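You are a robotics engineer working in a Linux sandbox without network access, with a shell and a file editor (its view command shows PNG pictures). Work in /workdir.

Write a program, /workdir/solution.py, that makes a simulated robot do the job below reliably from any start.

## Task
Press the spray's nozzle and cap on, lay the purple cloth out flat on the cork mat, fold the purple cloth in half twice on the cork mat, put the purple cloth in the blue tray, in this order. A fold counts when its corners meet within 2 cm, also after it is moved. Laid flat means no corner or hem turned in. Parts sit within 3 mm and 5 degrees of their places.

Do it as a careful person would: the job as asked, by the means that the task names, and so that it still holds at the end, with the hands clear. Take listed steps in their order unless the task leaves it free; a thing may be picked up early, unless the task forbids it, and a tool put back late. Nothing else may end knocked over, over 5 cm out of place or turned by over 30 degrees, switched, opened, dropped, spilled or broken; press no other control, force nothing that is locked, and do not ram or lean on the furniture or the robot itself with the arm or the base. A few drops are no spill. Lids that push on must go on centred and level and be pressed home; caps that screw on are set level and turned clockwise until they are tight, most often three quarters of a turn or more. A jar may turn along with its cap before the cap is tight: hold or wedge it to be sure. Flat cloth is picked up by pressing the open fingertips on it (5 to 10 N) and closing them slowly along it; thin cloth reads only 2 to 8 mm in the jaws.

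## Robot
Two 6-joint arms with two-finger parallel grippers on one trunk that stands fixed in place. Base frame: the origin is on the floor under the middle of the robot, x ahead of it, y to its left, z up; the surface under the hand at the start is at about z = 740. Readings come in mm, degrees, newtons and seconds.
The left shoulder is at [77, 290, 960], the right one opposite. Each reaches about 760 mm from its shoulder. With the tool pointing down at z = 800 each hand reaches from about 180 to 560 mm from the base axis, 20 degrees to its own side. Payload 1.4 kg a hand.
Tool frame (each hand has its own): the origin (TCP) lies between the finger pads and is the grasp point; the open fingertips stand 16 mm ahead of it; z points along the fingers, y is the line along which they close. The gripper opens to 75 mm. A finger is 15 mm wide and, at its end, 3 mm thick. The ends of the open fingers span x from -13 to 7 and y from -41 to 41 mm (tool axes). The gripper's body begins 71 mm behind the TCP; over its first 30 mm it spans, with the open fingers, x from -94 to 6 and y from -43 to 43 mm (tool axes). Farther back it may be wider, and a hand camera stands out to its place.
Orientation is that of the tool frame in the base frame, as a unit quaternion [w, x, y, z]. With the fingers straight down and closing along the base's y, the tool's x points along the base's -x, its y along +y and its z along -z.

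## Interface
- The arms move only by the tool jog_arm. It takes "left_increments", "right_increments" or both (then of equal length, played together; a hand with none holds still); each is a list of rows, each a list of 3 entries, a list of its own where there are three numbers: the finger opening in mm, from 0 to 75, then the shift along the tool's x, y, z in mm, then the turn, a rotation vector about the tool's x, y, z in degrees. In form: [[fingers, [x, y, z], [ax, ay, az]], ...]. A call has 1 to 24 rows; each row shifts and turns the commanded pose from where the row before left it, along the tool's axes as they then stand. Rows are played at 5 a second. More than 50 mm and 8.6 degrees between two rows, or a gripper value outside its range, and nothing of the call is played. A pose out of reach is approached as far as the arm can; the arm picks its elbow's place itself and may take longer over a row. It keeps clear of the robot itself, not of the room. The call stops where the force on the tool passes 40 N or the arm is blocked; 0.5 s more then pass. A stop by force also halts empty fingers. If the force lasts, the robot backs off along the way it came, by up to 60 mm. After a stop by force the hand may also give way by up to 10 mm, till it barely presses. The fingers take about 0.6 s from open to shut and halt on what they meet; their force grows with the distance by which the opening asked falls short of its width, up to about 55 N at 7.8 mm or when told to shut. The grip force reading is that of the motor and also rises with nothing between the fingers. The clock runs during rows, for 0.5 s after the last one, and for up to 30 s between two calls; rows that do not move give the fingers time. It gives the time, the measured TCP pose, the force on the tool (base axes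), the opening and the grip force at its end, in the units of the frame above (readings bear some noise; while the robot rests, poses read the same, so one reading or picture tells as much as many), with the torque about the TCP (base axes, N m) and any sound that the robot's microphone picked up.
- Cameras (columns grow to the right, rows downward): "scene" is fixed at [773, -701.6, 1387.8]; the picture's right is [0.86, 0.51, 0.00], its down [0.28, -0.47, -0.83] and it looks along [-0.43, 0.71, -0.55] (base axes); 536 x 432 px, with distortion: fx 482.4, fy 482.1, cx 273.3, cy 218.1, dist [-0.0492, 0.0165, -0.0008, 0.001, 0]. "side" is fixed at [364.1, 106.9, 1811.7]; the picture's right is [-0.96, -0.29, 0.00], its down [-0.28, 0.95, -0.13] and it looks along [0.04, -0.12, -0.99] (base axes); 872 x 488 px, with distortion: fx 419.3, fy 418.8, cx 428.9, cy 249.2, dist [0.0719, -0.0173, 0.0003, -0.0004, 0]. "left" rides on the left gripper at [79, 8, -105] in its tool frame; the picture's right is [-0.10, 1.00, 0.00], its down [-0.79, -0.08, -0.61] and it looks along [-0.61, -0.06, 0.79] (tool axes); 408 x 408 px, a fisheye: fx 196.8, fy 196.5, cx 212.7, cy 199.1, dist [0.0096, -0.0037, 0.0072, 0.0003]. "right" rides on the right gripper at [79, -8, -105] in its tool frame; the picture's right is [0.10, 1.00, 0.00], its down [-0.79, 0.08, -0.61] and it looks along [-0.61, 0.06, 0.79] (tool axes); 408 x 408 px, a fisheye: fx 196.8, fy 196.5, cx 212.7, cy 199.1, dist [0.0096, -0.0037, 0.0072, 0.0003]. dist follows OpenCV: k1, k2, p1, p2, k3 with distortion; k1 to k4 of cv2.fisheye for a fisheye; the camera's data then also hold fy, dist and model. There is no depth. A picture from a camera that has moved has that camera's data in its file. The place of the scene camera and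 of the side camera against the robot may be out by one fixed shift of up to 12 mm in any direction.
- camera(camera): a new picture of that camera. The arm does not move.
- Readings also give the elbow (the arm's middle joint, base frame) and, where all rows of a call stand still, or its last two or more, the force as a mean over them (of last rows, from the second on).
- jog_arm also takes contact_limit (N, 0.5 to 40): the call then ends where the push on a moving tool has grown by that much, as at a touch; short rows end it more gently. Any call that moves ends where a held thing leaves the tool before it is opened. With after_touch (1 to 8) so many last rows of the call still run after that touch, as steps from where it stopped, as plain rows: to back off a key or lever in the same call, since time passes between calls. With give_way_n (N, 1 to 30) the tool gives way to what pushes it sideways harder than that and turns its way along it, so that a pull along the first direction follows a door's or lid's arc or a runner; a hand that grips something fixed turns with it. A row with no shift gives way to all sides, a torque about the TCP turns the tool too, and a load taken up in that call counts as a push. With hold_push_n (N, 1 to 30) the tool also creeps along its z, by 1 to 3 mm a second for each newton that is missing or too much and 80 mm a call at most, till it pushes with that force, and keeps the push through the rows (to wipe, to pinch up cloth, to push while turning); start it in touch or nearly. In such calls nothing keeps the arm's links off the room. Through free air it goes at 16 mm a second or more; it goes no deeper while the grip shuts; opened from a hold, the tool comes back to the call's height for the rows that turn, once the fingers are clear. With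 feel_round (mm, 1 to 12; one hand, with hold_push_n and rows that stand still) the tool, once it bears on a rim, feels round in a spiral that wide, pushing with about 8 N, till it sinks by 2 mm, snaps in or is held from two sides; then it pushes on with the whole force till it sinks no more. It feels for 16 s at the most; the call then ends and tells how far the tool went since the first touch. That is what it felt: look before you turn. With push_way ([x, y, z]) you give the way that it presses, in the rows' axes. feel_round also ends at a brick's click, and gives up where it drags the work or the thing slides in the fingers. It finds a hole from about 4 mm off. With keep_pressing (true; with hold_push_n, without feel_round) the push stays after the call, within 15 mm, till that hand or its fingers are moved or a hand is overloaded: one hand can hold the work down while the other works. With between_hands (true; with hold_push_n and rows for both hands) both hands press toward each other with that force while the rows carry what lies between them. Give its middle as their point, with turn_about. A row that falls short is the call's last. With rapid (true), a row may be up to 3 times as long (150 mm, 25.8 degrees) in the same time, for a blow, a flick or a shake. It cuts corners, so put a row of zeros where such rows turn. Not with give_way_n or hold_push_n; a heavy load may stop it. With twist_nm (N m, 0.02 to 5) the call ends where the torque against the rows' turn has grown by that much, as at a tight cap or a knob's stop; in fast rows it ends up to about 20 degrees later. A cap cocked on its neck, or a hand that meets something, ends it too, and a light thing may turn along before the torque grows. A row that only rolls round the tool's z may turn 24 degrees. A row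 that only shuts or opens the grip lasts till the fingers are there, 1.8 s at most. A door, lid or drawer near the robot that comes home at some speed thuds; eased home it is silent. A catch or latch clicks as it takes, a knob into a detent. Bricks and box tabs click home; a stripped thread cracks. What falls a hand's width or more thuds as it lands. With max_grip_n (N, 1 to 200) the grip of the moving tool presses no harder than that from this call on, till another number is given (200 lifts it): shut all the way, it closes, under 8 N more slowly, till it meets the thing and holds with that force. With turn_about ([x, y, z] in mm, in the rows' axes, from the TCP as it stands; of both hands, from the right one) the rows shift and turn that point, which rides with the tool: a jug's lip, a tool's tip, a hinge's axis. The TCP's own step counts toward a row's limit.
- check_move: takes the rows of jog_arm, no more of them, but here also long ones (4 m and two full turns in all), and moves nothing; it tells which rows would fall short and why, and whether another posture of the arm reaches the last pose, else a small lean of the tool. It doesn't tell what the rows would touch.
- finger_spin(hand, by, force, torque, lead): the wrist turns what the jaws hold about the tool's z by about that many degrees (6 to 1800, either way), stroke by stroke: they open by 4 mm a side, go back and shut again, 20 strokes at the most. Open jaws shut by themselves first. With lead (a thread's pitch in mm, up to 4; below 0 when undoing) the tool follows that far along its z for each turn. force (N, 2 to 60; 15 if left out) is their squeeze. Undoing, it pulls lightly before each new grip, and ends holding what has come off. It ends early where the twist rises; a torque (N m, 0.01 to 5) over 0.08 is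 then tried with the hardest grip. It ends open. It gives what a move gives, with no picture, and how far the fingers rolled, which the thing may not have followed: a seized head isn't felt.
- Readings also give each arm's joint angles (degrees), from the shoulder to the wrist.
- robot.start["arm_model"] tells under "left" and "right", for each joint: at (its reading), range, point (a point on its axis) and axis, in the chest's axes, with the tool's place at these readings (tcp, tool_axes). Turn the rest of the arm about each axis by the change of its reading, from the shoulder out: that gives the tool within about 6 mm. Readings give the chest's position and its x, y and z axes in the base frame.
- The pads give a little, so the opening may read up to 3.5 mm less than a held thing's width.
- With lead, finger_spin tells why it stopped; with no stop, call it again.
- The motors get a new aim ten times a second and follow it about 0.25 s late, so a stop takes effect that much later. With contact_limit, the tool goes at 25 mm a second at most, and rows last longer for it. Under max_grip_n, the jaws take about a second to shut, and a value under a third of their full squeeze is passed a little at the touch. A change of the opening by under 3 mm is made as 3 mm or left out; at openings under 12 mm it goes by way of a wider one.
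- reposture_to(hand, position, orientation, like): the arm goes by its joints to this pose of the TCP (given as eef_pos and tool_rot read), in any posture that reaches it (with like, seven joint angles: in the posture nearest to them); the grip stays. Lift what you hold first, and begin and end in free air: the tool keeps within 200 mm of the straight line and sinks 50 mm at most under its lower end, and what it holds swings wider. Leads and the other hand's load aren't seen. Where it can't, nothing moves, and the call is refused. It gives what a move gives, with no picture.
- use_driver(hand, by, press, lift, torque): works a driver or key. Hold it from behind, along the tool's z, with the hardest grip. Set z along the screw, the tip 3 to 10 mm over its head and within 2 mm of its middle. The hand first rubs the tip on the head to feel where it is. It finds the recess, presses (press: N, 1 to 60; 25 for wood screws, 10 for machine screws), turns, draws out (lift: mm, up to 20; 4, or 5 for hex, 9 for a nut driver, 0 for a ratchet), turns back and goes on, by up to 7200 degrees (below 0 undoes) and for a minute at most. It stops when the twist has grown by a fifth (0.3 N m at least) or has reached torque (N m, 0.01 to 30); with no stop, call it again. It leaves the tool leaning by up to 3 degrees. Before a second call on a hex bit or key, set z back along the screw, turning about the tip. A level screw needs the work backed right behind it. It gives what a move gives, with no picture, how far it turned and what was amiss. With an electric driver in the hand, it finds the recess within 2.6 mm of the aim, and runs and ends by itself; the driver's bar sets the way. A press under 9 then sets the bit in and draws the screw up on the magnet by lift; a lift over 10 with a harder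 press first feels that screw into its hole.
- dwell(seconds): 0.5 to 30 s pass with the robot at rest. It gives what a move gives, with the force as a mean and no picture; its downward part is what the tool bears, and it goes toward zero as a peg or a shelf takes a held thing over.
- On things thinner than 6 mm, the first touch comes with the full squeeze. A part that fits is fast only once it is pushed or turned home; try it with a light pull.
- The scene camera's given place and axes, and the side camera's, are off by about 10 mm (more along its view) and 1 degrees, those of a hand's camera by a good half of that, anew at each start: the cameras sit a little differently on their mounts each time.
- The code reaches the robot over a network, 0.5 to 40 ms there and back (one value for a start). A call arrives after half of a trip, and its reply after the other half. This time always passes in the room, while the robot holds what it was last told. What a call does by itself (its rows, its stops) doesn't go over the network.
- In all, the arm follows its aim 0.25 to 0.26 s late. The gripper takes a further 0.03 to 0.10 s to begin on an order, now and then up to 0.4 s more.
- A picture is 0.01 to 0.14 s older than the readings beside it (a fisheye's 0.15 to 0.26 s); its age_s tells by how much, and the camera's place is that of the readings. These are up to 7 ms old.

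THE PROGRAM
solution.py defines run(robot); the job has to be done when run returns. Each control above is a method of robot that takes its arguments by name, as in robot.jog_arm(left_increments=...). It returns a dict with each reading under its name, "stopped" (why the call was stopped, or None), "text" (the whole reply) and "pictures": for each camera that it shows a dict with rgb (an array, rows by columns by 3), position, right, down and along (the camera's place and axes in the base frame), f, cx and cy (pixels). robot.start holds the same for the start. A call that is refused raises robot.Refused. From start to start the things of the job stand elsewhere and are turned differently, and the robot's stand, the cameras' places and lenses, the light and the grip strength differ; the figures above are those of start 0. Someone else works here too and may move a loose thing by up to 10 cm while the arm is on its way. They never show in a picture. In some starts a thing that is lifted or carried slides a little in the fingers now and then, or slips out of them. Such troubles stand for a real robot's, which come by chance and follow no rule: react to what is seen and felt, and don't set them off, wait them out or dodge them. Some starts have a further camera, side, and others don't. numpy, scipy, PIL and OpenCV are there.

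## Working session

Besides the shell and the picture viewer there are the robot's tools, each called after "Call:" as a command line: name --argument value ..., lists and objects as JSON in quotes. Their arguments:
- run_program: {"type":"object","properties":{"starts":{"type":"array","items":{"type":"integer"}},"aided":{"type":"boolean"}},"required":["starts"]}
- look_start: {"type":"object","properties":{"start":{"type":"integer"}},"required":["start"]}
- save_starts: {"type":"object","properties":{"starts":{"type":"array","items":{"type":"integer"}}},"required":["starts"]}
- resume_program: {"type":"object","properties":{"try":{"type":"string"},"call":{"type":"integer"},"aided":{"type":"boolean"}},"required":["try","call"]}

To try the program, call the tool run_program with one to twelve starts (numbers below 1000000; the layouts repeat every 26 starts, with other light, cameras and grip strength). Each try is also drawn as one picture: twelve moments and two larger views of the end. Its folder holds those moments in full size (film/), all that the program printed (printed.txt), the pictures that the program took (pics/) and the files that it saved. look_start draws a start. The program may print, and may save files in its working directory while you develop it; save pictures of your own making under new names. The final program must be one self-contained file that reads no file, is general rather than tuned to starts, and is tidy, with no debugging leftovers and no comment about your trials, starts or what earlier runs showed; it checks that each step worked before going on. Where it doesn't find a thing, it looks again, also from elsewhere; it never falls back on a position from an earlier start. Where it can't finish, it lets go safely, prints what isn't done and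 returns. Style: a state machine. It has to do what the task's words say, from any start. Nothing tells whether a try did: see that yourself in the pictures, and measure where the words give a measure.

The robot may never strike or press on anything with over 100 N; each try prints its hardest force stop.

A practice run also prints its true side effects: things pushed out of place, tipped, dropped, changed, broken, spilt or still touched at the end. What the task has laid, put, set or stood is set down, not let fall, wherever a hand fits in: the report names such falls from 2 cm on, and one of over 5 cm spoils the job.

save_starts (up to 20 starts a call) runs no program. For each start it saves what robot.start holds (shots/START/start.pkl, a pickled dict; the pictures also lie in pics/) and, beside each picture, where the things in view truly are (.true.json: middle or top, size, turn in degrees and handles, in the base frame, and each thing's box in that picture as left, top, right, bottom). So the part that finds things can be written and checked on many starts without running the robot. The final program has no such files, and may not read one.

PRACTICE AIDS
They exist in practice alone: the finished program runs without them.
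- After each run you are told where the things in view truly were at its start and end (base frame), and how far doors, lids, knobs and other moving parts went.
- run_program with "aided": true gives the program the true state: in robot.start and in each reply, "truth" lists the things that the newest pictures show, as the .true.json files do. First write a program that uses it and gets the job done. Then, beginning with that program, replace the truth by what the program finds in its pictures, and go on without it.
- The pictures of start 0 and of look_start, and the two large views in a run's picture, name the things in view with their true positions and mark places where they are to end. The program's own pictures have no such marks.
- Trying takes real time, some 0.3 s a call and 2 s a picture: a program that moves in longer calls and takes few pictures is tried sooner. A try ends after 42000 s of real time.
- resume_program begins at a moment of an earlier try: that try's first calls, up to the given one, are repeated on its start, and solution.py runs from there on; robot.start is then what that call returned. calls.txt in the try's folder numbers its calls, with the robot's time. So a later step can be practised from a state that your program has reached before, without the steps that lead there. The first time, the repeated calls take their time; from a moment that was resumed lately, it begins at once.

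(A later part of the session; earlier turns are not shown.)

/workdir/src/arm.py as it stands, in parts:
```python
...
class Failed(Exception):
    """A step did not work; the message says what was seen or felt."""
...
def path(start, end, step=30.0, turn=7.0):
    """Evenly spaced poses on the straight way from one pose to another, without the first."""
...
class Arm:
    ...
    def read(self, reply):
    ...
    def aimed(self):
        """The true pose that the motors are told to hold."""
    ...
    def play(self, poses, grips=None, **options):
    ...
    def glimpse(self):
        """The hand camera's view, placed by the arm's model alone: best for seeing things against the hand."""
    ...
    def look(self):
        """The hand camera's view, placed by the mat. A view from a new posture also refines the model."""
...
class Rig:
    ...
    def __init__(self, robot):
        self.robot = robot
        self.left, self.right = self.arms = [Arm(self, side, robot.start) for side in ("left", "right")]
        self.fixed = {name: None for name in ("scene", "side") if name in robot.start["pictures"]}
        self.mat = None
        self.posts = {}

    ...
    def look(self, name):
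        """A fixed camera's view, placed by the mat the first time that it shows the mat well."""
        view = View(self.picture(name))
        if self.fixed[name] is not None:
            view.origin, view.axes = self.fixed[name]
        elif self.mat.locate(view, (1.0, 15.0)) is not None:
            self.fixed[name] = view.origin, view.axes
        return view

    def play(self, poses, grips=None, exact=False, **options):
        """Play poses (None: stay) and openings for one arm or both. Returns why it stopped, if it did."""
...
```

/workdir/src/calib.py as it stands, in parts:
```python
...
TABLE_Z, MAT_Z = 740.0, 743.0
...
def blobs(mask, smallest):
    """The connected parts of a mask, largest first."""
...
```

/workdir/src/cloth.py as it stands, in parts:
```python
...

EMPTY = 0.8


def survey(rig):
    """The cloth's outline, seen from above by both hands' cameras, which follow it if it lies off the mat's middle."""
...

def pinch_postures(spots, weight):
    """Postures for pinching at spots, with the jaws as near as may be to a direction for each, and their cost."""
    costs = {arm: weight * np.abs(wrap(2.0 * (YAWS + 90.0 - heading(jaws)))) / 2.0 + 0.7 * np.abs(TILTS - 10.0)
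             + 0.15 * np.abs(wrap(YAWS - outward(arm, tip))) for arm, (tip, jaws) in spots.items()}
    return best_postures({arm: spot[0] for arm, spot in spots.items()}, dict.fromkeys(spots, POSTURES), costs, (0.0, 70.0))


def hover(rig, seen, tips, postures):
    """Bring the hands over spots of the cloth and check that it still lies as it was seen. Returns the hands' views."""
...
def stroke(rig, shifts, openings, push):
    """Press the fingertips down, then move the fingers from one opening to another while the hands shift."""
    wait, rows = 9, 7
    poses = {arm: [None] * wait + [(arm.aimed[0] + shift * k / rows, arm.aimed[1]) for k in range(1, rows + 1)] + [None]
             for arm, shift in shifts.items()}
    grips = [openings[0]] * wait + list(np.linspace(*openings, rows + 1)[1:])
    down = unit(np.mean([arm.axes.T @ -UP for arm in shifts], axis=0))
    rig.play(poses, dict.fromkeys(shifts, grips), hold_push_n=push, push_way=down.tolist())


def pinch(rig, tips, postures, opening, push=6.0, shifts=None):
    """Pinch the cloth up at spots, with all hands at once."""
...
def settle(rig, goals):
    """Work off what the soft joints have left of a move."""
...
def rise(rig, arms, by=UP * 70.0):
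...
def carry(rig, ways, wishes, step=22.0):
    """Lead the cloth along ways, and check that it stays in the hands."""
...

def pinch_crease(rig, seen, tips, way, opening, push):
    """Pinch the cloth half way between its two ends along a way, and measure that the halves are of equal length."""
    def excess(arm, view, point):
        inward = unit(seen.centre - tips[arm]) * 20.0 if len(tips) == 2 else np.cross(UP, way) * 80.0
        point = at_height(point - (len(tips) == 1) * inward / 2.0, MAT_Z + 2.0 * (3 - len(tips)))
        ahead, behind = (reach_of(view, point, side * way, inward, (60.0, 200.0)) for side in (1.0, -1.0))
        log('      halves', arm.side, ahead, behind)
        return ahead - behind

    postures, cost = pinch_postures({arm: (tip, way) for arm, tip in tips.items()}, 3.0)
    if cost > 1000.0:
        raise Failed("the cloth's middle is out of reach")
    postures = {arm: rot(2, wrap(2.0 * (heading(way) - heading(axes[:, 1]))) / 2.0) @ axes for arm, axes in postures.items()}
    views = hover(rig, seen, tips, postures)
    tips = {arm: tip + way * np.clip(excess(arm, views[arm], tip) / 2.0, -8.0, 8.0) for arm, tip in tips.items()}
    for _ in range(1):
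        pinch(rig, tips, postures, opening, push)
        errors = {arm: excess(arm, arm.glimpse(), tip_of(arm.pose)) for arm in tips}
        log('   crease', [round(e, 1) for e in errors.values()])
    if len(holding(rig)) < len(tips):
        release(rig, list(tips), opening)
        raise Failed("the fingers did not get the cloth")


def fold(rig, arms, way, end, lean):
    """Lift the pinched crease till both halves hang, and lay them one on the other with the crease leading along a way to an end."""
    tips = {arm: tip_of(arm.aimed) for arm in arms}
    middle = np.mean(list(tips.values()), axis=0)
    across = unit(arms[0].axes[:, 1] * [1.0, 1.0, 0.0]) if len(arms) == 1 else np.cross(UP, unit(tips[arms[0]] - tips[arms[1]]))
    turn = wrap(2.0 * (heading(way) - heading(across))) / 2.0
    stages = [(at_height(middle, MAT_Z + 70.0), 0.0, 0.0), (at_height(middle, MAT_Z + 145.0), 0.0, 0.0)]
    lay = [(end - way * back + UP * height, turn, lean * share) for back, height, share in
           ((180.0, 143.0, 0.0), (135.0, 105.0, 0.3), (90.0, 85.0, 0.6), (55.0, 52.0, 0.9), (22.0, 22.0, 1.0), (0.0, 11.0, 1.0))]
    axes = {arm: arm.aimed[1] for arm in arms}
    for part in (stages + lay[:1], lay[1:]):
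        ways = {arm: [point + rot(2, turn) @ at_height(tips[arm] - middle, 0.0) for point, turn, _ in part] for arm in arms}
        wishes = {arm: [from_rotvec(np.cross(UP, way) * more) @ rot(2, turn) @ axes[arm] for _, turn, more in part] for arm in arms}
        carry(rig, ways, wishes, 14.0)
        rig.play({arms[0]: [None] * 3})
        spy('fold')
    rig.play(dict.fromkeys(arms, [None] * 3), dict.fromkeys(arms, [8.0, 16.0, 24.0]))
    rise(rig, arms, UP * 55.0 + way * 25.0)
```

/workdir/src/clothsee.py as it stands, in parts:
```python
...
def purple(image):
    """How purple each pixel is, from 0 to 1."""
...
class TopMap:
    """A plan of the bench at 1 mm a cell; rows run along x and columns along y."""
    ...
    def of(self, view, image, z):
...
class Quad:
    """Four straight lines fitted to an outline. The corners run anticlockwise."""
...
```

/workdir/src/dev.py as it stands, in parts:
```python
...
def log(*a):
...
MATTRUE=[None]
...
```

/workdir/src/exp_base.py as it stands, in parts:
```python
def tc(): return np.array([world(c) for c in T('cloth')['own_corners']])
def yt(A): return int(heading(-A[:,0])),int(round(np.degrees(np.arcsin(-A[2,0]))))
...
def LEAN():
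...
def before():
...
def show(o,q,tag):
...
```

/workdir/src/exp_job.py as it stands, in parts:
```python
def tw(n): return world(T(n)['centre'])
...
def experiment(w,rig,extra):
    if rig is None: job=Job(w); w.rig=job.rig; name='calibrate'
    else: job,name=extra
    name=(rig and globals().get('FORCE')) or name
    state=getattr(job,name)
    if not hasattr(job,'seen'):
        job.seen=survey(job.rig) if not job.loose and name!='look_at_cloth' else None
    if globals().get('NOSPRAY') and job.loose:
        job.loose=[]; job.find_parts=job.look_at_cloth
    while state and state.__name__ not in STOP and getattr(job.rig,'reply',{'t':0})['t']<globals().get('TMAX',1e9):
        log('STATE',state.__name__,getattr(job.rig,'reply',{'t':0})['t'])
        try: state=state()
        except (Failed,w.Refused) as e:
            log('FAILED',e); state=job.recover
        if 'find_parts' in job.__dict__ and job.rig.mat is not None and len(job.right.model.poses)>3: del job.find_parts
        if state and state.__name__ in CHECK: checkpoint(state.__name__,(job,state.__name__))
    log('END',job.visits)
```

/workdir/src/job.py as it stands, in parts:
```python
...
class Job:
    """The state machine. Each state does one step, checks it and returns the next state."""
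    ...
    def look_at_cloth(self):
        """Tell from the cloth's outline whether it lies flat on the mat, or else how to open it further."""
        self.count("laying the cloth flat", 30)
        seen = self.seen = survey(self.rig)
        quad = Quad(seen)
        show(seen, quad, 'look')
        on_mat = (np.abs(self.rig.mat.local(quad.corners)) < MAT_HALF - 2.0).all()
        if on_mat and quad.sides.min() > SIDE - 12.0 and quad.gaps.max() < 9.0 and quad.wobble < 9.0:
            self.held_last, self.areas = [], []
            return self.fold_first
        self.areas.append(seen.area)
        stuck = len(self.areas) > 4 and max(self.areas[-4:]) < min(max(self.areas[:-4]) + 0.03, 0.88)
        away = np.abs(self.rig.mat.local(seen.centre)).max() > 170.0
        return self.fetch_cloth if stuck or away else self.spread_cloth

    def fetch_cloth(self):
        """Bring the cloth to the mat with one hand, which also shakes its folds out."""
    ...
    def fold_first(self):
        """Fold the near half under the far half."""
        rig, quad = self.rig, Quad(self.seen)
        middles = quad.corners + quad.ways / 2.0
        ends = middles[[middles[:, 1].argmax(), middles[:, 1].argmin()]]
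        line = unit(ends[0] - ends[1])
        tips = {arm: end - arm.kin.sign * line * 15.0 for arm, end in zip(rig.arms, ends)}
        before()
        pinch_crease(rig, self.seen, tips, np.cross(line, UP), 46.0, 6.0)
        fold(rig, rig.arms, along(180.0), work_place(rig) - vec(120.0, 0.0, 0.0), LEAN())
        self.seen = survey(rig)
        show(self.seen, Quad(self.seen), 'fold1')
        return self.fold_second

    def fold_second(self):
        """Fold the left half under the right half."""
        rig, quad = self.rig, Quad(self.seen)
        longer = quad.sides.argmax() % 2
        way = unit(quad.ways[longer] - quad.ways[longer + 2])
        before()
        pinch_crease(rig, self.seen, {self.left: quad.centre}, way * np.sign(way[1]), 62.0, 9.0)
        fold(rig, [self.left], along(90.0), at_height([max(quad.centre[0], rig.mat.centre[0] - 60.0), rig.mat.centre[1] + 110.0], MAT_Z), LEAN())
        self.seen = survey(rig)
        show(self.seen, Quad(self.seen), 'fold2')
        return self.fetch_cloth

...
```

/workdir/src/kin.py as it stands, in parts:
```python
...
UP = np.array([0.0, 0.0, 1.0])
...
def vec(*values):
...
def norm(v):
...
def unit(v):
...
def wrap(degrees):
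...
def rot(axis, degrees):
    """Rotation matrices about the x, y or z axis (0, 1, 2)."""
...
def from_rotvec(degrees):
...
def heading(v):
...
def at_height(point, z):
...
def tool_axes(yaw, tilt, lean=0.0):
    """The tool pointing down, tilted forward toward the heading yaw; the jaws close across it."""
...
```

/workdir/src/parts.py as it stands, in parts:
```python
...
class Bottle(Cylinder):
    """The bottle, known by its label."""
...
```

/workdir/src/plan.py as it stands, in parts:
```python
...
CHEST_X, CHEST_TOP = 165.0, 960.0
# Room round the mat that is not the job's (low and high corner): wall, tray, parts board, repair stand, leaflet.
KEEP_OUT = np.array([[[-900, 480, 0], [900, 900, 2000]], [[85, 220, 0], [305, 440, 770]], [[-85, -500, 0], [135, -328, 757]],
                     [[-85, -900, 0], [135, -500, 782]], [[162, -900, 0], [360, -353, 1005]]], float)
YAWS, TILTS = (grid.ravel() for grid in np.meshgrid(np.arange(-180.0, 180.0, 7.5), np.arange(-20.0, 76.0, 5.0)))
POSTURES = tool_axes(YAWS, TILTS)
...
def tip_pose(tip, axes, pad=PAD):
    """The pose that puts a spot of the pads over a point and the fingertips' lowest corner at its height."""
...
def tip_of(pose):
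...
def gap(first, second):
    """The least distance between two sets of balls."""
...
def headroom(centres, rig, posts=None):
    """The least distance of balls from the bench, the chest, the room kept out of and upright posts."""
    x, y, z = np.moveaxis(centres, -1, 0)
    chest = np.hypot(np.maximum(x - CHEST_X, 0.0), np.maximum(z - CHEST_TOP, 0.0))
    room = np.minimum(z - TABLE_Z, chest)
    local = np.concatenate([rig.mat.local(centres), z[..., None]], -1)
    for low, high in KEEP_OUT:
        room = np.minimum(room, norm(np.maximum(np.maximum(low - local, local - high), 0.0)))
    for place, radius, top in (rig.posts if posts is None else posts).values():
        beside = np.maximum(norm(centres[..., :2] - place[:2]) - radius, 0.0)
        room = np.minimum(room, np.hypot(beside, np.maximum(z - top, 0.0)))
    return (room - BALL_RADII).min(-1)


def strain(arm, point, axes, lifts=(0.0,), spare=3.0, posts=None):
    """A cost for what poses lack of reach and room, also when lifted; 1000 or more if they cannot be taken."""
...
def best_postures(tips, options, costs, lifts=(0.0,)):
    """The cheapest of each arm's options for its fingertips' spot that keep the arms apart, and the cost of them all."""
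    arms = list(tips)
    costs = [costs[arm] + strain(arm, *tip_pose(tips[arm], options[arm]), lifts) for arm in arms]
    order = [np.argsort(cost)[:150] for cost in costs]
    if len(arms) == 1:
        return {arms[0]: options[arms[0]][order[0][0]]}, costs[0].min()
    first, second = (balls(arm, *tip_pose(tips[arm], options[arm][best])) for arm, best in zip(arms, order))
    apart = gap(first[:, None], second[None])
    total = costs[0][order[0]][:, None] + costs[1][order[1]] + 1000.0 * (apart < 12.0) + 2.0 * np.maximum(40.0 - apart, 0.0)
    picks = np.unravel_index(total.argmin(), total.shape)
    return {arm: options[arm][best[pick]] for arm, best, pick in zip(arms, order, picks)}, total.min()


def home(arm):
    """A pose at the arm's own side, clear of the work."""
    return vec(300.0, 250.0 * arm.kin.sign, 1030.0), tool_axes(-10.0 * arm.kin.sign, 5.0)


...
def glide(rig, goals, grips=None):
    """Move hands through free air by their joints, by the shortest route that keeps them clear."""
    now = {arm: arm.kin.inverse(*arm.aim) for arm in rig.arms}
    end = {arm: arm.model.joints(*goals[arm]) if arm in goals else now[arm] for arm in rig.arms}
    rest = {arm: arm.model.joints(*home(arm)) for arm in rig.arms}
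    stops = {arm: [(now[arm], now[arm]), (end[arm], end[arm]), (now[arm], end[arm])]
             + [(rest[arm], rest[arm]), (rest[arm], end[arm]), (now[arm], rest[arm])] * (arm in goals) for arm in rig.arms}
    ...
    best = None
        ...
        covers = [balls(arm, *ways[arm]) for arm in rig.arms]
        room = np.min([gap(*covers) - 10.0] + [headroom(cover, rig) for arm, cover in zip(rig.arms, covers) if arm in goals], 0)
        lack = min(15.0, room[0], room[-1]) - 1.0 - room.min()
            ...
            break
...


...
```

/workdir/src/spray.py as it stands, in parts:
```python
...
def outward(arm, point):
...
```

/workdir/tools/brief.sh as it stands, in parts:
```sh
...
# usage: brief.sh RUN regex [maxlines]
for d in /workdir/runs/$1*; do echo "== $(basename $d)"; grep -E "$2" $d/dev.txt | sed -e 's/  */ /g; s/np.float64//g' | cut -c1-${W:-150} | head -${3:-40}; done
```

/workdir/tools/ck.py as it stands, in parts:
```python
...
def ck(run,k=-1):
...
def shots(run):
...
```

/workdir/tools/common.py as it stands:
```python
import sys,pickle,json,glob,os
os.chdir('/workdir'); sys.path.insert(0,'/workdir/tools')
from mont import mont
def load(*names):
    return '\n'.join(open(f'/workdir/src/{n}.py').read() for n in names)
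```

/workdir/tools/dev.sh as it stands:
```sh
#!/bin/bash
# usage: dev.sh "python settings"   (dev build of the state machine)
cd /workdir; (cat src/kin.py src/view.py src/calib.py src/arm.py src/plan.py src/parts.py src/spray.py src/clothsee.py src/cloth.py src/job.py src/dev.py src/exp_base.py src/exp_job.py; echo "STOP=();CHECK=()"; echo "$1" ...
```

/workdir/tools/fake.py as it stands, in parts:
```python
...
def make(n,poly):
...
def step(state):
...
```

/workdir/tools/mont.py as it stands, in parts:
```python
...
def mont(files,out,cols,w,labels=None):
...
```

```bash
cd /workdir && python3 - <<'E'
import re
def sub(f,a,b):
    s=open(f).read(); assert a in s,(f,a); open(f,'w').write(s.replace(a,b))
P='src/plan.py'
sub(P,'''wall, tray, parts board, repair stand, leaflet.
KEEP_OUT = np.array([[[-900, 480, 0], [900, 900, 2000]], [[85, 220, 0], [305, 440, 770]], [[-85, -500, 0], [135, -328, 757]],''',
'''wall, parts board, repair stand, leaflet.
KEEP_OUT = np.array([[[-900, 480, 0], [900, 900, 2000]], [[-85, -500, 0], [135, -328, 757]],''')
sub(P,'''    for place, radius, top in (rig.posts if''','''    if rig.tray is not None:
        beside = np.abs(np.abs(rig.tray.local(centres)).max(-1) - Tray.HALF)
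        room = np.minimum(room, np.hypot(np.maximum(beside - 3.0, 0.0), np.maximum(z - Tray.RIM, 0.0)))
    for place, radius, top in (rig.posts if''')
sub(P,'the room kept out of and upright posts',"the room kept out of, the tray's rim and upright posts")
sub(P,'1000.0 * (apart < 12.0) + 2.0 * np.maximum(40.0 - apart, 0.0)','1000.0 * (apart < 30.0) + 4.0 * np.maximum(60.0 - apart, 0.0)')
sub(P,'gap(*covers) - 10.0','gap(*covers) - 35.0')
sub(P,'vec(300.0, 250.0 * arm.kin.sign, 1030.0), tool_axes(-10.0 * arm.kin.sign, 5.0)','vec(300.0, 290.0 * arm.kin.sign, 1030.0), tool_axes(0.0, 5.0)')
sub('src/arm.py','''        self.mat = None
''','''        self.mat = self.tray = None
''')
open('src/clothsee.py','a').write('''

class Tray:
    """The blue tray: a square with a low rim."""

    HALF, FLOOR, RIM = 108.0, 744.0, 770.0

    def __init__(self, centre, yaw):
        self.centre, self.axes = at_height(centre, self.FLOOR), rot(2, yaw)

    @classmethod
    def find(cls, views, mat):
        """The tray, if the views together show all of it."""
        plan = TopMap(mat.centre - [250.0, 100.0, 0.0], mat.centre + [480.0, 620.0, 0.0])
        mask = np.zeros(plan.xy.shape[:2], bool)
        for view in views:
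            red, green, blue = np.moveaxis(view.image / (view.image.sum(-1, keepdims=True) + 0.1), -1, 0)
            shown = ((green - red > 0.05) & (blue - green > 0.06)).astype(np.float32)
            mask |= (plan.of(view, shown, cls.FLOOR) > 0.5) & (plan.of(view, shown, cls.RIM) > 0.5)
        patches = blobs(mask, 5000)
        if not patches:
            return None
        centre, sides, yaw = cv2.minAreaRect(plan.xy[patches[0]].astype(np.float32))
        log('   tray', np.array(centre) - mat.centre[:2], np.array(sides), yaw)
        return cls(centre, (yaw + 45.0) % 90.0 - 45.0) if np.abs(np.array(sides) - 2.0 * cls.HALF).max() < 22.0 else None

    def local(self, points):
        return ((points - self.centre) @ self.axes)[..., :2]
''')
C='src/cloth.py'
sub(C,'''def pinch_postures(spots, weight):
    """Postures for pinching at spots, with the jaws as near as may be to a direction for each, and their cost."""
    costs = {arm: weight * np.abs(wrap(2.0 * (YAWS + 90.0 - heading(jaws)))) / 2.0 + 0.7 * np.abs(TILTS - 10.0)
             + 0.15 * np.abs(wrap(YAWS - outward(arm, tip))) for arm, (tip, jaws) in spots.items()}
''','''def pinch_postures(spots, weight, onward=()):
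    """Postures for pinching at spots and moving onward, with the jaws as near as may be to a direction for each, and their cost."""
    costs = {arm: weight * np.abs(wrap(2.0 * (YAWS + 90.0 - heading(jaws)))) / 2.0 + 0.7 * np.abs(TILTS - 10.0)
             + 0.15 * np.abs(wrap(YAWS - outward(arm, tip)))
             + sum(0.1 * strain(arm, *tip_pose(tip + shift, POSTURES)) for shift in onward) for arm, (tip, jaws) in spots.items()}
''')
sub(C,'''    """Press the fingertips down, then move the fingers from one opening to another while the hands shift."""
    wait, rows = 9, 7
    poses = {arm: [None] * wait + [(arm.aimed[0] + shift * k / rows, arm.aimed[1]) for k in range(1, rows + 1)] + [None]
             for arm, shift in shifts.items()}
    grips = [openings[0]] * wait + list(np.linspace(*openings, rows + 1)[1:])
    down = unit(np.mean([arm.axes.T @ -UP for arm in shifts], axis=0))
    rig.play(poses, dict.fromkeys(shifts, grips), hold_push_n=push, push_way=down.tolist())
''','''    """Hand by hand, press the fingertips down and move the fingers from one opening to another while the hand shifts."""
    wait, rows = 9, 7
    grips = [openings[0]] * wait + list(np.linspace(*openings, rows + 1)[1:])
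    for arm, shift in shifts.items():
        poses = [None] * wait + [(arm.aimed[0] + shift * k / rows, arm.aimed[1]) for k in range(1, rows + 1)] + [None]
        arm.play(poses, grips, hold_push_n=push, push_way=(arm.axes.T @ -UP).tolist(), max_grip_n=GRIP)
''')
sub(C,'EMPTY = 0.8\n','EMPTY, GRIP = 0.8, 200.0\n')
sub(C,'def pinch_crease(rig, seen, tips, way, opening, push):','def pinch_crease(rig, seen, tips, way, opening, push, onward):')
sub(C,'for arm, tip in tips.items()}, 3.0)','for arm, tip in tips.items()}, 3.0, onward)')
sub(C,'/ 2.0, -8.0, 8.0) for','/ 2.0, -8.0, 8.0) + way * OFF(arm, len(tips)) for')
sub(C,'''    rise(rig, arms, UP * 55.0 + way * 25.0)
''','''    rise(rig, arms, UP * 55.0 + way * 25.0)


def find_tray(rig):
    """Place the tray by the left hand's camera and the fixed ones, from as many places as it takes."""
    arm = rig.left
    views = [view for view in map(rig.look, rig.fixed) if view.placed]
    for x, y, yaw in ((0.0, 260.0, 15.0), (-60.0, 300.0, 0.0), (20.0, 150.0, 40.0)):
        glide(rig, {arm: (vec(min(rig.mat.centre[0], 500.0) + x, rig.mat.centre[1] + y, 1000.0), tool_axes(yaw, 35.0)), rig.right: home(rig.right)})
        views.append(arm.look())
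        tray = Tray.find(views[-1:], rig.mat) or Tray.find(views, rig.mat)
        if tray is not None:
            return tray
    raise Failed("the tray is not to be seen")


def stow(rig, seen, tip, way, opening, push):
    """Pinch the folded cloth beside its last crease, which faces a way, and lay it in the tray with that crease toward the robot."""
    arm = rig.left
    postures, cost = pinch_postures({arm: (tip, way)}, 3.0)
    if cost > 1000.0:
        raise Failed("the folded cloth is out of reach")
    hover(rig, seen, {arm: tip}, postures)
    pinch(rig, {arm: tip}, postures, opening, push)
    axes = rot(2, 180.0 - heading(way)) @ arm.aimed[1]
    carry(rig, {arm: [tip + UP * 70.0, tip + UP * 160.0]}, {arm: [arm.aimed[1]] * 2}, 14.0)
    spy('lifted')
    inward = -rig.tray.axes[:, 0]
    turn = rot(2, heading(-inward))
    stages = [(-60.0, 170.0), (75.0, 165.0), (70.0, 125.0), (45.0, 100.0), (5.0, 65.0), (-30.0, 32.0), (-52.0, 14.0)]
    ways = [rig.tray.centre - inward * out + UP * height for out, height in stages]
    wishes = [turn @ rot(1, -np.clip((norm((point - arm.kin.base)[:2]) - 500.0) / 3.5, 20.0, 68.0)) @ axes for point in ways]
    carry(rig, {arm: ways[:2]}, {arm: wishes[:2]}, 20.0)
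    arm.play([None] * 4)
    spy('over')
    carry(rig, {arm: ways[2:]}, {arm: wishes[2:]}, 14.0)
    arm.play([None] * 3, [8.0, 16.0, 24.0])
    spy('laid')
    rise(rig, [arm], UP * 60.0 + inward * 20.0)
''')
sub('src/arm.py','''            self.fixed[name] = view.origin, view.axes
        return view''','''            self.fixed[name] = view.origin, view.axes
        view.placed = self.fixed[name] is not None
        return view''')
J='src/job.py'
sub(J,'np.cross(line, UP), 46.0, 6.0)',"np.cross(line, UP), PAR['o1'], 6.0, [vec(x, 0.0, z) for x, z in ((-60.0, 50.0), (-120.0, 0.0))])")
sub(J,'way * np.sign(way[1]), 62.0, 9.0)',"way * np.sign(way[1]), PAR['o2'], 9.0, ())")
sub(J,'vec(120.0, 0.0, 0.0), LEAN())',"vec(120.0, 0.0, 0.0), PAR['lean'])")
sub(J,'MAT_Z), LEAN())',"MAT_Z), PAR['lean'])")
sub(J,'''        return self.fetch_cloth

    def recover''','''        return self.stow_cloth

    def stow_cloth(self):
        rig, quad = self.rig, Quad(self.seen)
        rig.tray = find_tray(rig)
        middles = quad.corners + quad.ways / 2.0
        crease = middles[:, 1].argmax()
        way = unit(np.cross(quad.ways[crease], UP))
        stow(rig, self.seen, middles[crease] - way * PAR['in'], way, PAR['o3'], PAR['p3'])
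        self.seen = survey(rig)
        show(self.seen, Quad(self.seen), 'tray')
        return None

    def recover''')
open('src/exp_base.py','a').write('''PAR=dict(o1=46.,o2=62.,o3=50.,p3=10.,lean=25.,off=(0.,0.,0.));PAR['in']=32.
def OFF(arm,n): return PAR['off'][2 if n==1 else int(arm.side=='right')]
def next_variant():
    for i,v in enumerate(globals().get('VARIANTS',[])):
        try: os.mkdir(f'/tmp/var_{TAG}_{i}')
        except FileExistsError: continue
        PAR.update(v); log('VARIANT',v); return
''')
sub('src/exp_job.py','''    state=getattr(job,name)
''','''    state=getattr(job,name); next_variant()
    if not hasattr(job.rig,'tray'): job.rig.tray=None
    if globals().get('NOSPRAY') and job.rig.mat is not None and MATTRUE[0] is not None: job.rig.posts={'bottle':Bottle(tw('bottle')-UP*13.5).post}
''')
sub('src/exp_job.py','''del job.find_parts
''','''del job.find_parts; job.rig.posts={'bottle':Bottle(tw('bottle')-UP*13.5).post}
''')
E
sed -n 120,140p src/parts.py | head -30; tools/dev.sh "" ; cat > /tmp/a.py <<'E'
exec(open('/workdir/tools/fake.py').read())
def spy(t): pass
sq=lambda x0,x1,y0,y1:[[x0,y0],[x1,y0],[x1,y1],[x0,y1]]
for n in (4,2,18):
    f,job=make(n,sq(-147,147,-140,154)); job.rig.posts={'bottle':Bottle(job.rig.mat.centre+[-23,-213,40]).post}
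    job.seen=survey(job.rig); step(job.fold_first)
    f.poly=sq(-120,28,-140,154); job.seen=survey(job.rig); step(job.fold_second)
    f.poly=sq(-120,28,-38,110); job.seen=survey(job.rig); step(job.stow_cloth)
E
tools/py /tmp/a.py 2>&1 | grep -v "QUAD\|halves\|pinch\|crease" | cut -c1-150
```

```text
class Bottle(Cylinder):
    """The bottle, known by its label."""

    name, radius, length, height, enough = "bottle", 21.2, 60.5, 43.5, 0.42
    colour, attitudes, favour, solid = staticmethod(teal), [UP], 1.0, False

    @property
    def foot(self):
        return self.centre - UP * self.height

    @property
    def post(self):
        return self.centre, self.radius + 1.0, self.foot[2] + 132.0

    def orient(self, views):
        """Find the way that the label faces."""
        normals = along(np.arange(0.0, 360.0, 10.0))
        points = self.centre + normals * self.radius + UP * np.linspace(-26.0, 26.0, 7)[:, None, None]
        votes, seen = 0.0, 0.0
   hover left (-90, 25) 0.0
   hover right (-90, 20) 0.0
>> fold_first -> fold_second cpu 2.6
   hover left (0, 30) 0.0
>> fold_second -> stow_cloth cpu 1.0
   tray [174.5 322. ] [202. 183.] 90.0
   tray [192.  322.5] [218. 211.] -0.0
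   hover left (0, 15) 0.0
>> stow_cloth -> None cpu 2.8
   hover left (-89, 25) 0.0
   hover right (90, -15) 0.0
>> fold_first -> fold_second cpu 2.3
   hover left (0, 10) 0.0
>> fold_second -> stow_cloth cpu 1.0
   tray [176. 322.] [202. 186.] 90.0
   tray [195. 328.] [220. 224.] 90.0
   hover left (0, 10) 0.0
>> stow_cloth -> None cpu 2.9
   hover left (-90, 25) 0.0
   hover right (89, -15) 0.0
>> fold_first -> fold_second cpu 2.5
   hover left (0, 10) 0.0
>> fold_second -> stow_cloth cpu 1.0
   tray [176.  321.5] [203. 186.] 90.0
   tray [195.5 322.5] [225. 211.] 0.0
   hover left (0, 10) 0.0
>> stow_cloth -> None cpu 2.9
```

```bash
cd /workdir && tools/dev.sh "CHECK=('fold_second','stow_cloth');NOSPRAY=1;SPY=1;TMAX=470;TAG='a';VARIANTS=[dict(off=(6,6,0)),dict(off=(-6,-6,0),lean=0.,o3=62.),dict(o1=32.,o2=50.,o3=40.),dict(o1=62.,lean=0.,p3=14.)]"
```

```text
(no output)
```

Call:
resume_program --try "026_start4" --call 203 --aided true

```text
start 4: the program ran to its end; ended at 436 s after 87 calls; force stops 0; side effects: none; picture: runs/027_start4/film.png
truly, at the start (base frame, mm): screen spray bottle middle [515.0, -283.0, 797.0], turned 98.0 degrees; black spray nozzle middle [438.0, -335.0, 748.0], turned 107.0 degrees; teal spray cap middle [590.0, -305.0, 753.0], turned -175.0 degrees; purple cloth middle [493.0, 298.0, 759.0], its own corners [[562.0, 332.0, 746.0], [539.0, 253.0, 741.0], [437.0, 276.0, 741.0], [420.0, 395.0, 741.0]], 26% lying open; cork mat top [538.0, -70.0, 743.0], turned -90.0 degrees; blue tray top [733.0, 260.0, 744.0], turned -90.0 degrees
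truly, at the end (base frame, mm): screen spray bottle middle [515.0, -283.0, 797.0], turned 98.0 degrees; black spray nozzle middle [438.0, -335.0, 748.0], turned 107.0 degrees; teal spray cap middle [590.0, -305.0, 753.0], turned -175.0 degrees; purple cloth middle [718.0, 268.0, 755.0], its own corners [[748.0, 349.0, 746.0], [792.0, 337.0, 752.0], [778.0, 349.0, 745.0], [777.0, 323.0, 757.0]], 24% lying open; cork mat top [538.0, -70.0, 743.0], turned -90.0 degrees; blue tray top [733.0, 260.0, 744.0], turned -90.0 degrees; blue tray middle [733.0, 260.0, 755.0], turned -90.0 degrees
```

```bash
cd /workdir; ls /tmp/var_* -d; ls runs | tail -3; cut -c1-190 runs/027_start4/dev.txt | sed 's/np.float64//g; s/  */ /g'
```

```text
/tmp/var_a_0
026_start3
026_start4
027_start4
[203] VARIANT {'off': (6, 6, 0)}
[208] STATE fold_first 302.3
[209] TEXT right hand out of reach, approached as far as the arm can: row 17 (row 17: joint 4 at its end (1 is at the shoulder); short by 11.0 mm and 7.0 degrees)
[212] hover left (-90, 20) 0.0
[214] hover right (-90, 20) 0.0
[214] halves left 148.0 146.5
[214] halves right 150.0 144.5
[218] pinch [('l', [-1.0, 0.8, -0.2], 2.1, (7.9)), ('r', [1.9, -0.2, 0.4], 4.8, (6.33))]
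[220] halves left 133.0 120.5
[222] halves right 125.5 135.0
[222] crease [12.5, -9.5]
[225] spy fold [[588, 87, 750], [565, 97, 744], [535, -190, 744], [582, -201, 763]]
[228] spy fold [[532, 91, 753], [535, 105, 744], [498, -183, 744], [519, -195, 763]]
[235] QUAD fold1 area 0.48 sides [136. 296.4 148.5 295.8] gaps [1. 4.3 4.5 3.4] wob 3.2
[235] TRUE fold1 0.48 top 767.0 sides [ 17. 290. 32. 285.] z [10. 1. 1. 19.]
[235] MISS1 lean None [[-3.0, -14.0, 9.0], [24.0, -11.0, 18.0]]
[236] CHECKPOINT fold_second t 350.3 call 236
[236] STATE fold_second 350.3
[240] hover left (1, 25) 0.0
[240] halves left 148.5 148.0
[243] pinch [('l', [2.8, -0.4, 0.4], 3.2, (9.77))]
[245] halves left 127.5 138.5
[245] crease [-11.0]
[248] spy fold [[530, -80, 783], [552, -101, 754], [537, -128, 749], [538, -162, 760]]
[251] spy fold [[539, -39, 745], [526, -85, 744], [529, -90, 745], [508, -83, 753]]
[258] QUAD fold2 area 0.24 sides [152.1 156.8 144.3 134.7] gaps [1.1 8.5 9.7 3.6] wob 7.5
[258] TRUE fold2 0.26 top 769.0 sides [49. 6. 24. 55.] z [1. 1. 3. 9.]
[258] MISS2 fold2 lean None max 55 first [[13.0, 47.0, 0.0], [-22.0, 6.0, 6.0]] second [[-31.0, -45.0, 8.0], [4.0, -4.0, 2.0]]
[259] CHECKPOINT stow_cloth t 395.5 call 259
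[259] STATE stow_cloth 395.5
[264] tray [197. 331.5] [219. 218.] 90.0
[268] hover left (-7, 15) 0.01
[271] pinch [('l', [-0.7, -4.9, 1.0], 4.8, (10.42))]
[273] spy lifted [[533, 50, 819], [546, 12, 794], [552, 11, 810], [530, -15, 821]]
[276] spy over [[815, 329, 852], [850, 341, 835], [844, 341, 851], [880, 325, 879]]
[279] spy laid [[743, 362, 746], [788, 352, 752], [774, 363, 745], [773, 337, 757]]
[290] QUAD tray area 0.17 sides [123.1 146.4 102.3 125. ] gaps [ 0.3 8.6 11. 1.6] wob 17.9
[290] TRUE tray 0.24 top 790.0 sides [46. 20. 29. 40.] z [ 3. 9. 2. 14.]
[290] MISS2 tray lean None max 46 first [[-44.0, 12.0, -6.0], [-1.0, -26.0, 12.0]] second [[29.0, -26.0, 11.0], [-14.0, 12.0, -7.0]]
[290] END {'finding the mat': 1, 'laying the cloth flat': 6}
```

```bash
cd /workdir && cat > tools/seq.py <<'E'
# usage: seq.py RUN cols width [tags regex] : tagged scene pictures (cropped about the cloth) and top views, in call order
exec(open('/workdir/tools/ck.py').read())
import re
S,mat=shots(sys.argv[1]); out=[]
for v in S:
    if v.tag and re.search(sys.argv[4] if len(sys.argv)>4 else '.',v.tag):
        m=purple(v.image)>.5; b=blobs(m,100)
        if not b: continue
        ys,xs=np.nonzero(b[0]); u,w=int(xs.mean()),int(ys.mean()); h=85
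        im=cv2.copyMakeBorder(v.bgr,h,h,h,h,0)[w:w+2*h,u:u+2*h]; out.append((v.n,cv2.resize(im,None,fx=3,fy=3,interpolation=cv2.INTER_CUBIC),v.tag))
for f in glob.glob(glob.glob('runs/'+sys.argv[1])[0]+'/top_*.png'): out.append((int(f[-8:-4]),cv2.imread(f)[:,20:460],''))
out.sort(key=lambda o:o[0]); out=eval('out'+os.environ.get('SEL',''))
mont([o[1] for o in out],'view/a.png',int(sys.argv[2]),int(sys.argv[3]),[f'{o[0]} {o[2]}' for o in out])
E
tools/py tools/seq.py 027_start4 5 340
```

```text
(no output)
```

View /workdir/view/a.png

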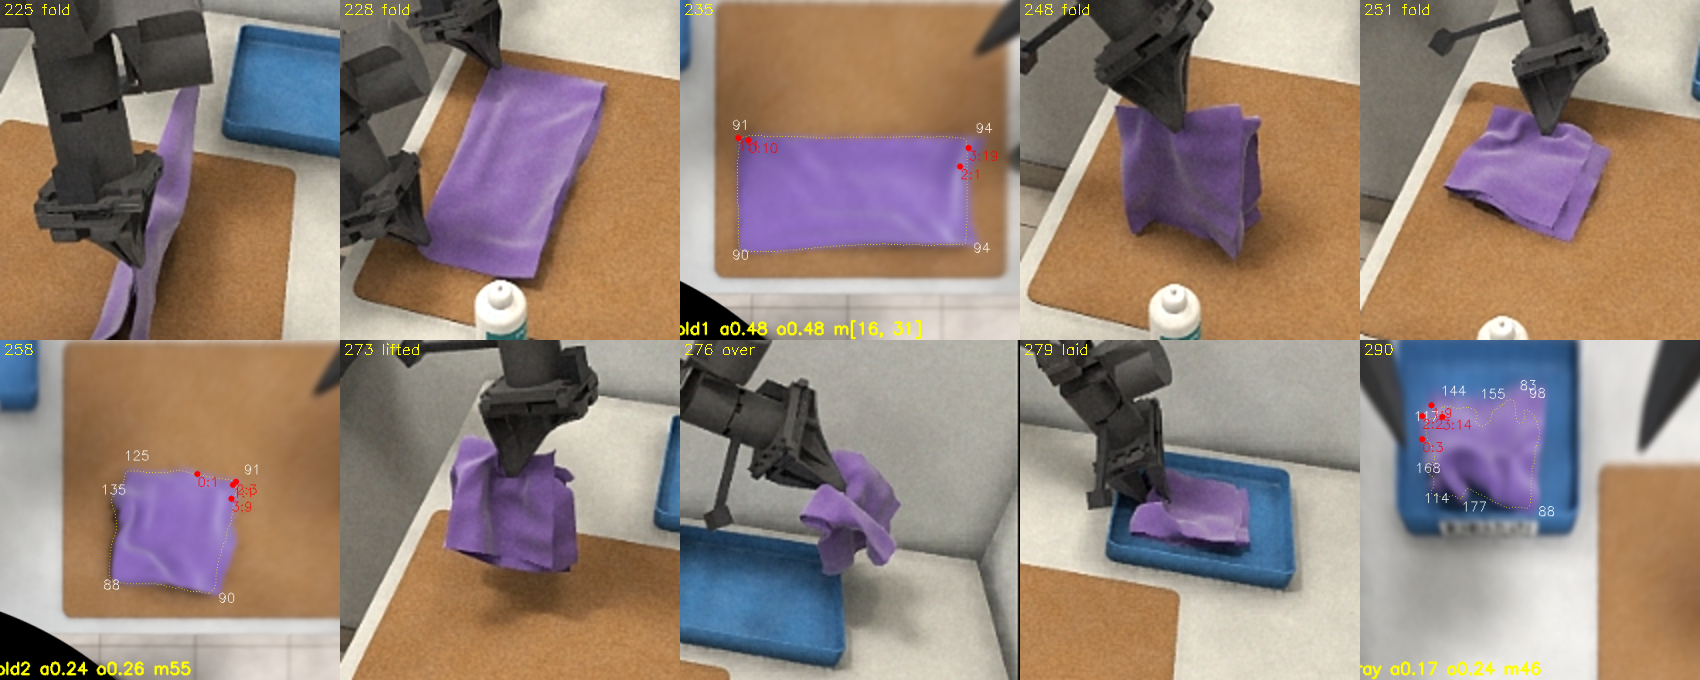

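```bash
cd /workdir
cat > src/exp_fold.py <<'E'
def snap(arm,tag):
    v=arm.glimpse(); v.tag=tag
def rake(rig,spots,depth,lean,push=6.,margin=8.,fixed=1.):
    P,cost=pinch_postures({a:(e+i*15,i) for a,(e,i) in spots.items()},3.0)
    log('   rake cost',round(cost),[yt(p) for p in P.values()])
    tips={};sh={}
    for a,(e,i) in spots.items():
        A=rot(2,wrap(2*(heading(i)-heading(P[a][:,1])))/2)@P[a]; P[a]=from_rotvec(np.cross(i,UP)*lean)@A
        tips[a]=at_height(e+i*(depth[a]-margin)/2,MAT_Z); sh[a]=i*(depth[a]+margin)/2*fixed
    glide(rig,{a:tip_pose(tips[a]+UP*90,P[a]) if a in tips else home(a) for a in rig.arms})
    goals={a:tip_pose(tips[a]-5*at_height(P[a][:,2],0)+UP*14,P[a]) for a in tips}
    rig.play({a:path(a.aimed,goals[a],15.)+[None] for a in tips},{a:[depth[a]+margin] for a in tips}); settle(rig,goals)
    for a in tips:
        stroke(rig,{a:sh[a]},(depth[a]+margin,0.),push)
        log('   raked',a.side,a.width,'tip-edge',(tip_of(a.pose)-spots[a][0]).round(1)); snap(a,'raked')
    log('   corners',tc().round().astype(int).tolist())
def flip(rig,ends,height,leanend=0.):
    arms=list(ends); S={a:tip_of(a.aimed) for a in arms}; A={a:a.aimed[1] for a in arms}
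    way=unit(at_height(ends[arms[0]]-S[arms[0]],0))
    prof=[(.05,.3),(.2,.75),(.45,1.),(.7,.8),(.9,.35),(1.,.12),(1.,0.)]
    for part in (prof[:3],prof[3:]):
        carry(rig,{a:[S[a]+(ends[a]-S[a])*s+UP*height*h for s,h in part] for a in arms},{a:[from_rotvec(np.cross(UP,way)*leanend*s)@A[a] for s,h in part] for a in arms},18.)
        spy('flip')
    settle(rig,{a:tip_pose(ends[a],a.aimed[1]) for a in arms})
    for a in arms: log('   at',a.side,a.width,(tip_of(a.pose)-ends[a]).round(1)); snap(a,'down')
    rig.play(dict.fromkeys(arms,[None]*3),dict.fromkeys(arms,[8.,16.,24.]))
    rise(rig,arms,UP*60); rig.play({arms[0]:[None]*3}); spy('free')
    for a in arms: snap(a,'free')
def x_fold1(job):
    rig=job.rig; spy('start'); before(); C=tc(); o=np.argsort(C[:,0])
    near=sorted(C[o[:2]],key=lambda p:-p[1]); far=sorted(C[o[2:]],key=lambda p:-p[1])
    h=unit(at_height(near[0]-near[1],0)); i=np.cross(h,UP); D=dict(zip(rig.arms,PAR['d']))
    rake(rig,{a:(at_height(n-a.kin.sign*h*PAR['side'],MAT_Z),i) for a,n in zip(rig.arms,near)},D,PAR['rl'],fixed=PAR['fixed'])
    hf=unit(at_height(far[0]-far[1],0)); span=norm(tip_of(rig.left.pose)-tip_of(rig.right.pose))
    flip(rig,{a:at_height((far[0]+far[1])/2+a.kin.sign*hf*span/2-np.cross(hf,UP)*D[a]*PAR['k'],MAT_Z+9) for a in rig.arms},110.)
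    job.seen=survey(rig); show(job.seen,Quad(job.seen),'fold1')
    return job.fold_second
PAR.update(d=(22.,32.),side=16.,rl=3.,fixed=1.,k=.9)
def _named(f,name):
    def g(self): return f(self)
    g.__name__=name; return g
Job.fold_first=_named(x_fold1,'fold_first')
E
sed -i 's#src/exp_job.py;#src/exp_job.py $EXTRA;#' tools/dev.sh
python3 - <<'E'
s=open('/workdir/tools/seq.py').read()
s=s.replace("        m=purple(v.image)>.5;","        if v.fisheye: out.append((v.n,cv2.resize(v.bgr[110:270,125:285],None,fx=3,fy=3,interpolation=cv2.INTER_CUBIC),v.tag)); continue\n        m=purple(v.image)>.5;")
open('/workdir/tools/seq.py','w').write(s)
E
EXTRA=src/exp_fold.py tools/dev.sh "CHECK=('fold_second',);STOP=('fold_second',);NOSPRAY=1;SPY=1;TAG='b';VARIANTS=[dict(),dict(d=(28.,28.),fixed=0.,rl=0.)]"
```

```text
(no output)
```

Call:
resume_program --try "026_start4" --call 203 --aided true

```text
start 4: the program ran to its end; ended at 1639 s after 754 calls; force stops 0; side effects: none; picture: runs/028_start4/film.png
truly, at the start (base frame, mm): screen spray bottle middle [515.0, -283.0, 797.0], turned 98.0 degrees; black spray nozzle middle [438.0, -335.0, 748.0], turned 107.0 degrees; teal spray cap middle [590.0, -305.0, 753.0], turned -175.0 degrees; purple cloth middle [493.0, 298.0, 759.0], its own corners [[562.0, 332.0, 746.0], [539.0, 253.0, 741.0], [437.0, 276.0, 741.0], [420.0, 395.0, 741.0]], 26% lying open; cork mat top [538.0, -70.0, 743.0], turned -90.0 degrees; blue tray top [733.0, 260.0, 744.0], turned -90.0 degrees
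truly, at the end (base frame, mm): screen spray bottle middle [515.0, -283.0, 797.0], turned 98.0 degrees; black spray nozzle middle [438.0, -335.0, 748.0], turned 107.0 degrees; teal spray cap middle [591.0, -311.0, 753.0], turned -84.0 degrees; purple cloth middle [505.0, -70.0, 750.0], its own corners [[598.0, -216.0, 751.0], [606.0, 39.0, 744.0], [395.0, 83.0, 750.0], [383.0, -164.0, 755.0]], 73% lying open; cork mat top [538.0, -70.0, 743.0], turned -90.0 degrees; blue tray top [738.0, 261.0, 744.0], turned -90.0 degrees; new display middle [491.0, -456.0, 755.0], turned -90.0 degrees; small parts board middle [563.0, -456.0, 746.0], turned -90.0 degrees; blue tray middle [738.0, 261.0, 755.0], turned -90.0 degrees
EXC ame} did not work in {most} goes")
<run_path>.GiveUp: laying the cloth flat did not work in 30 goes
```

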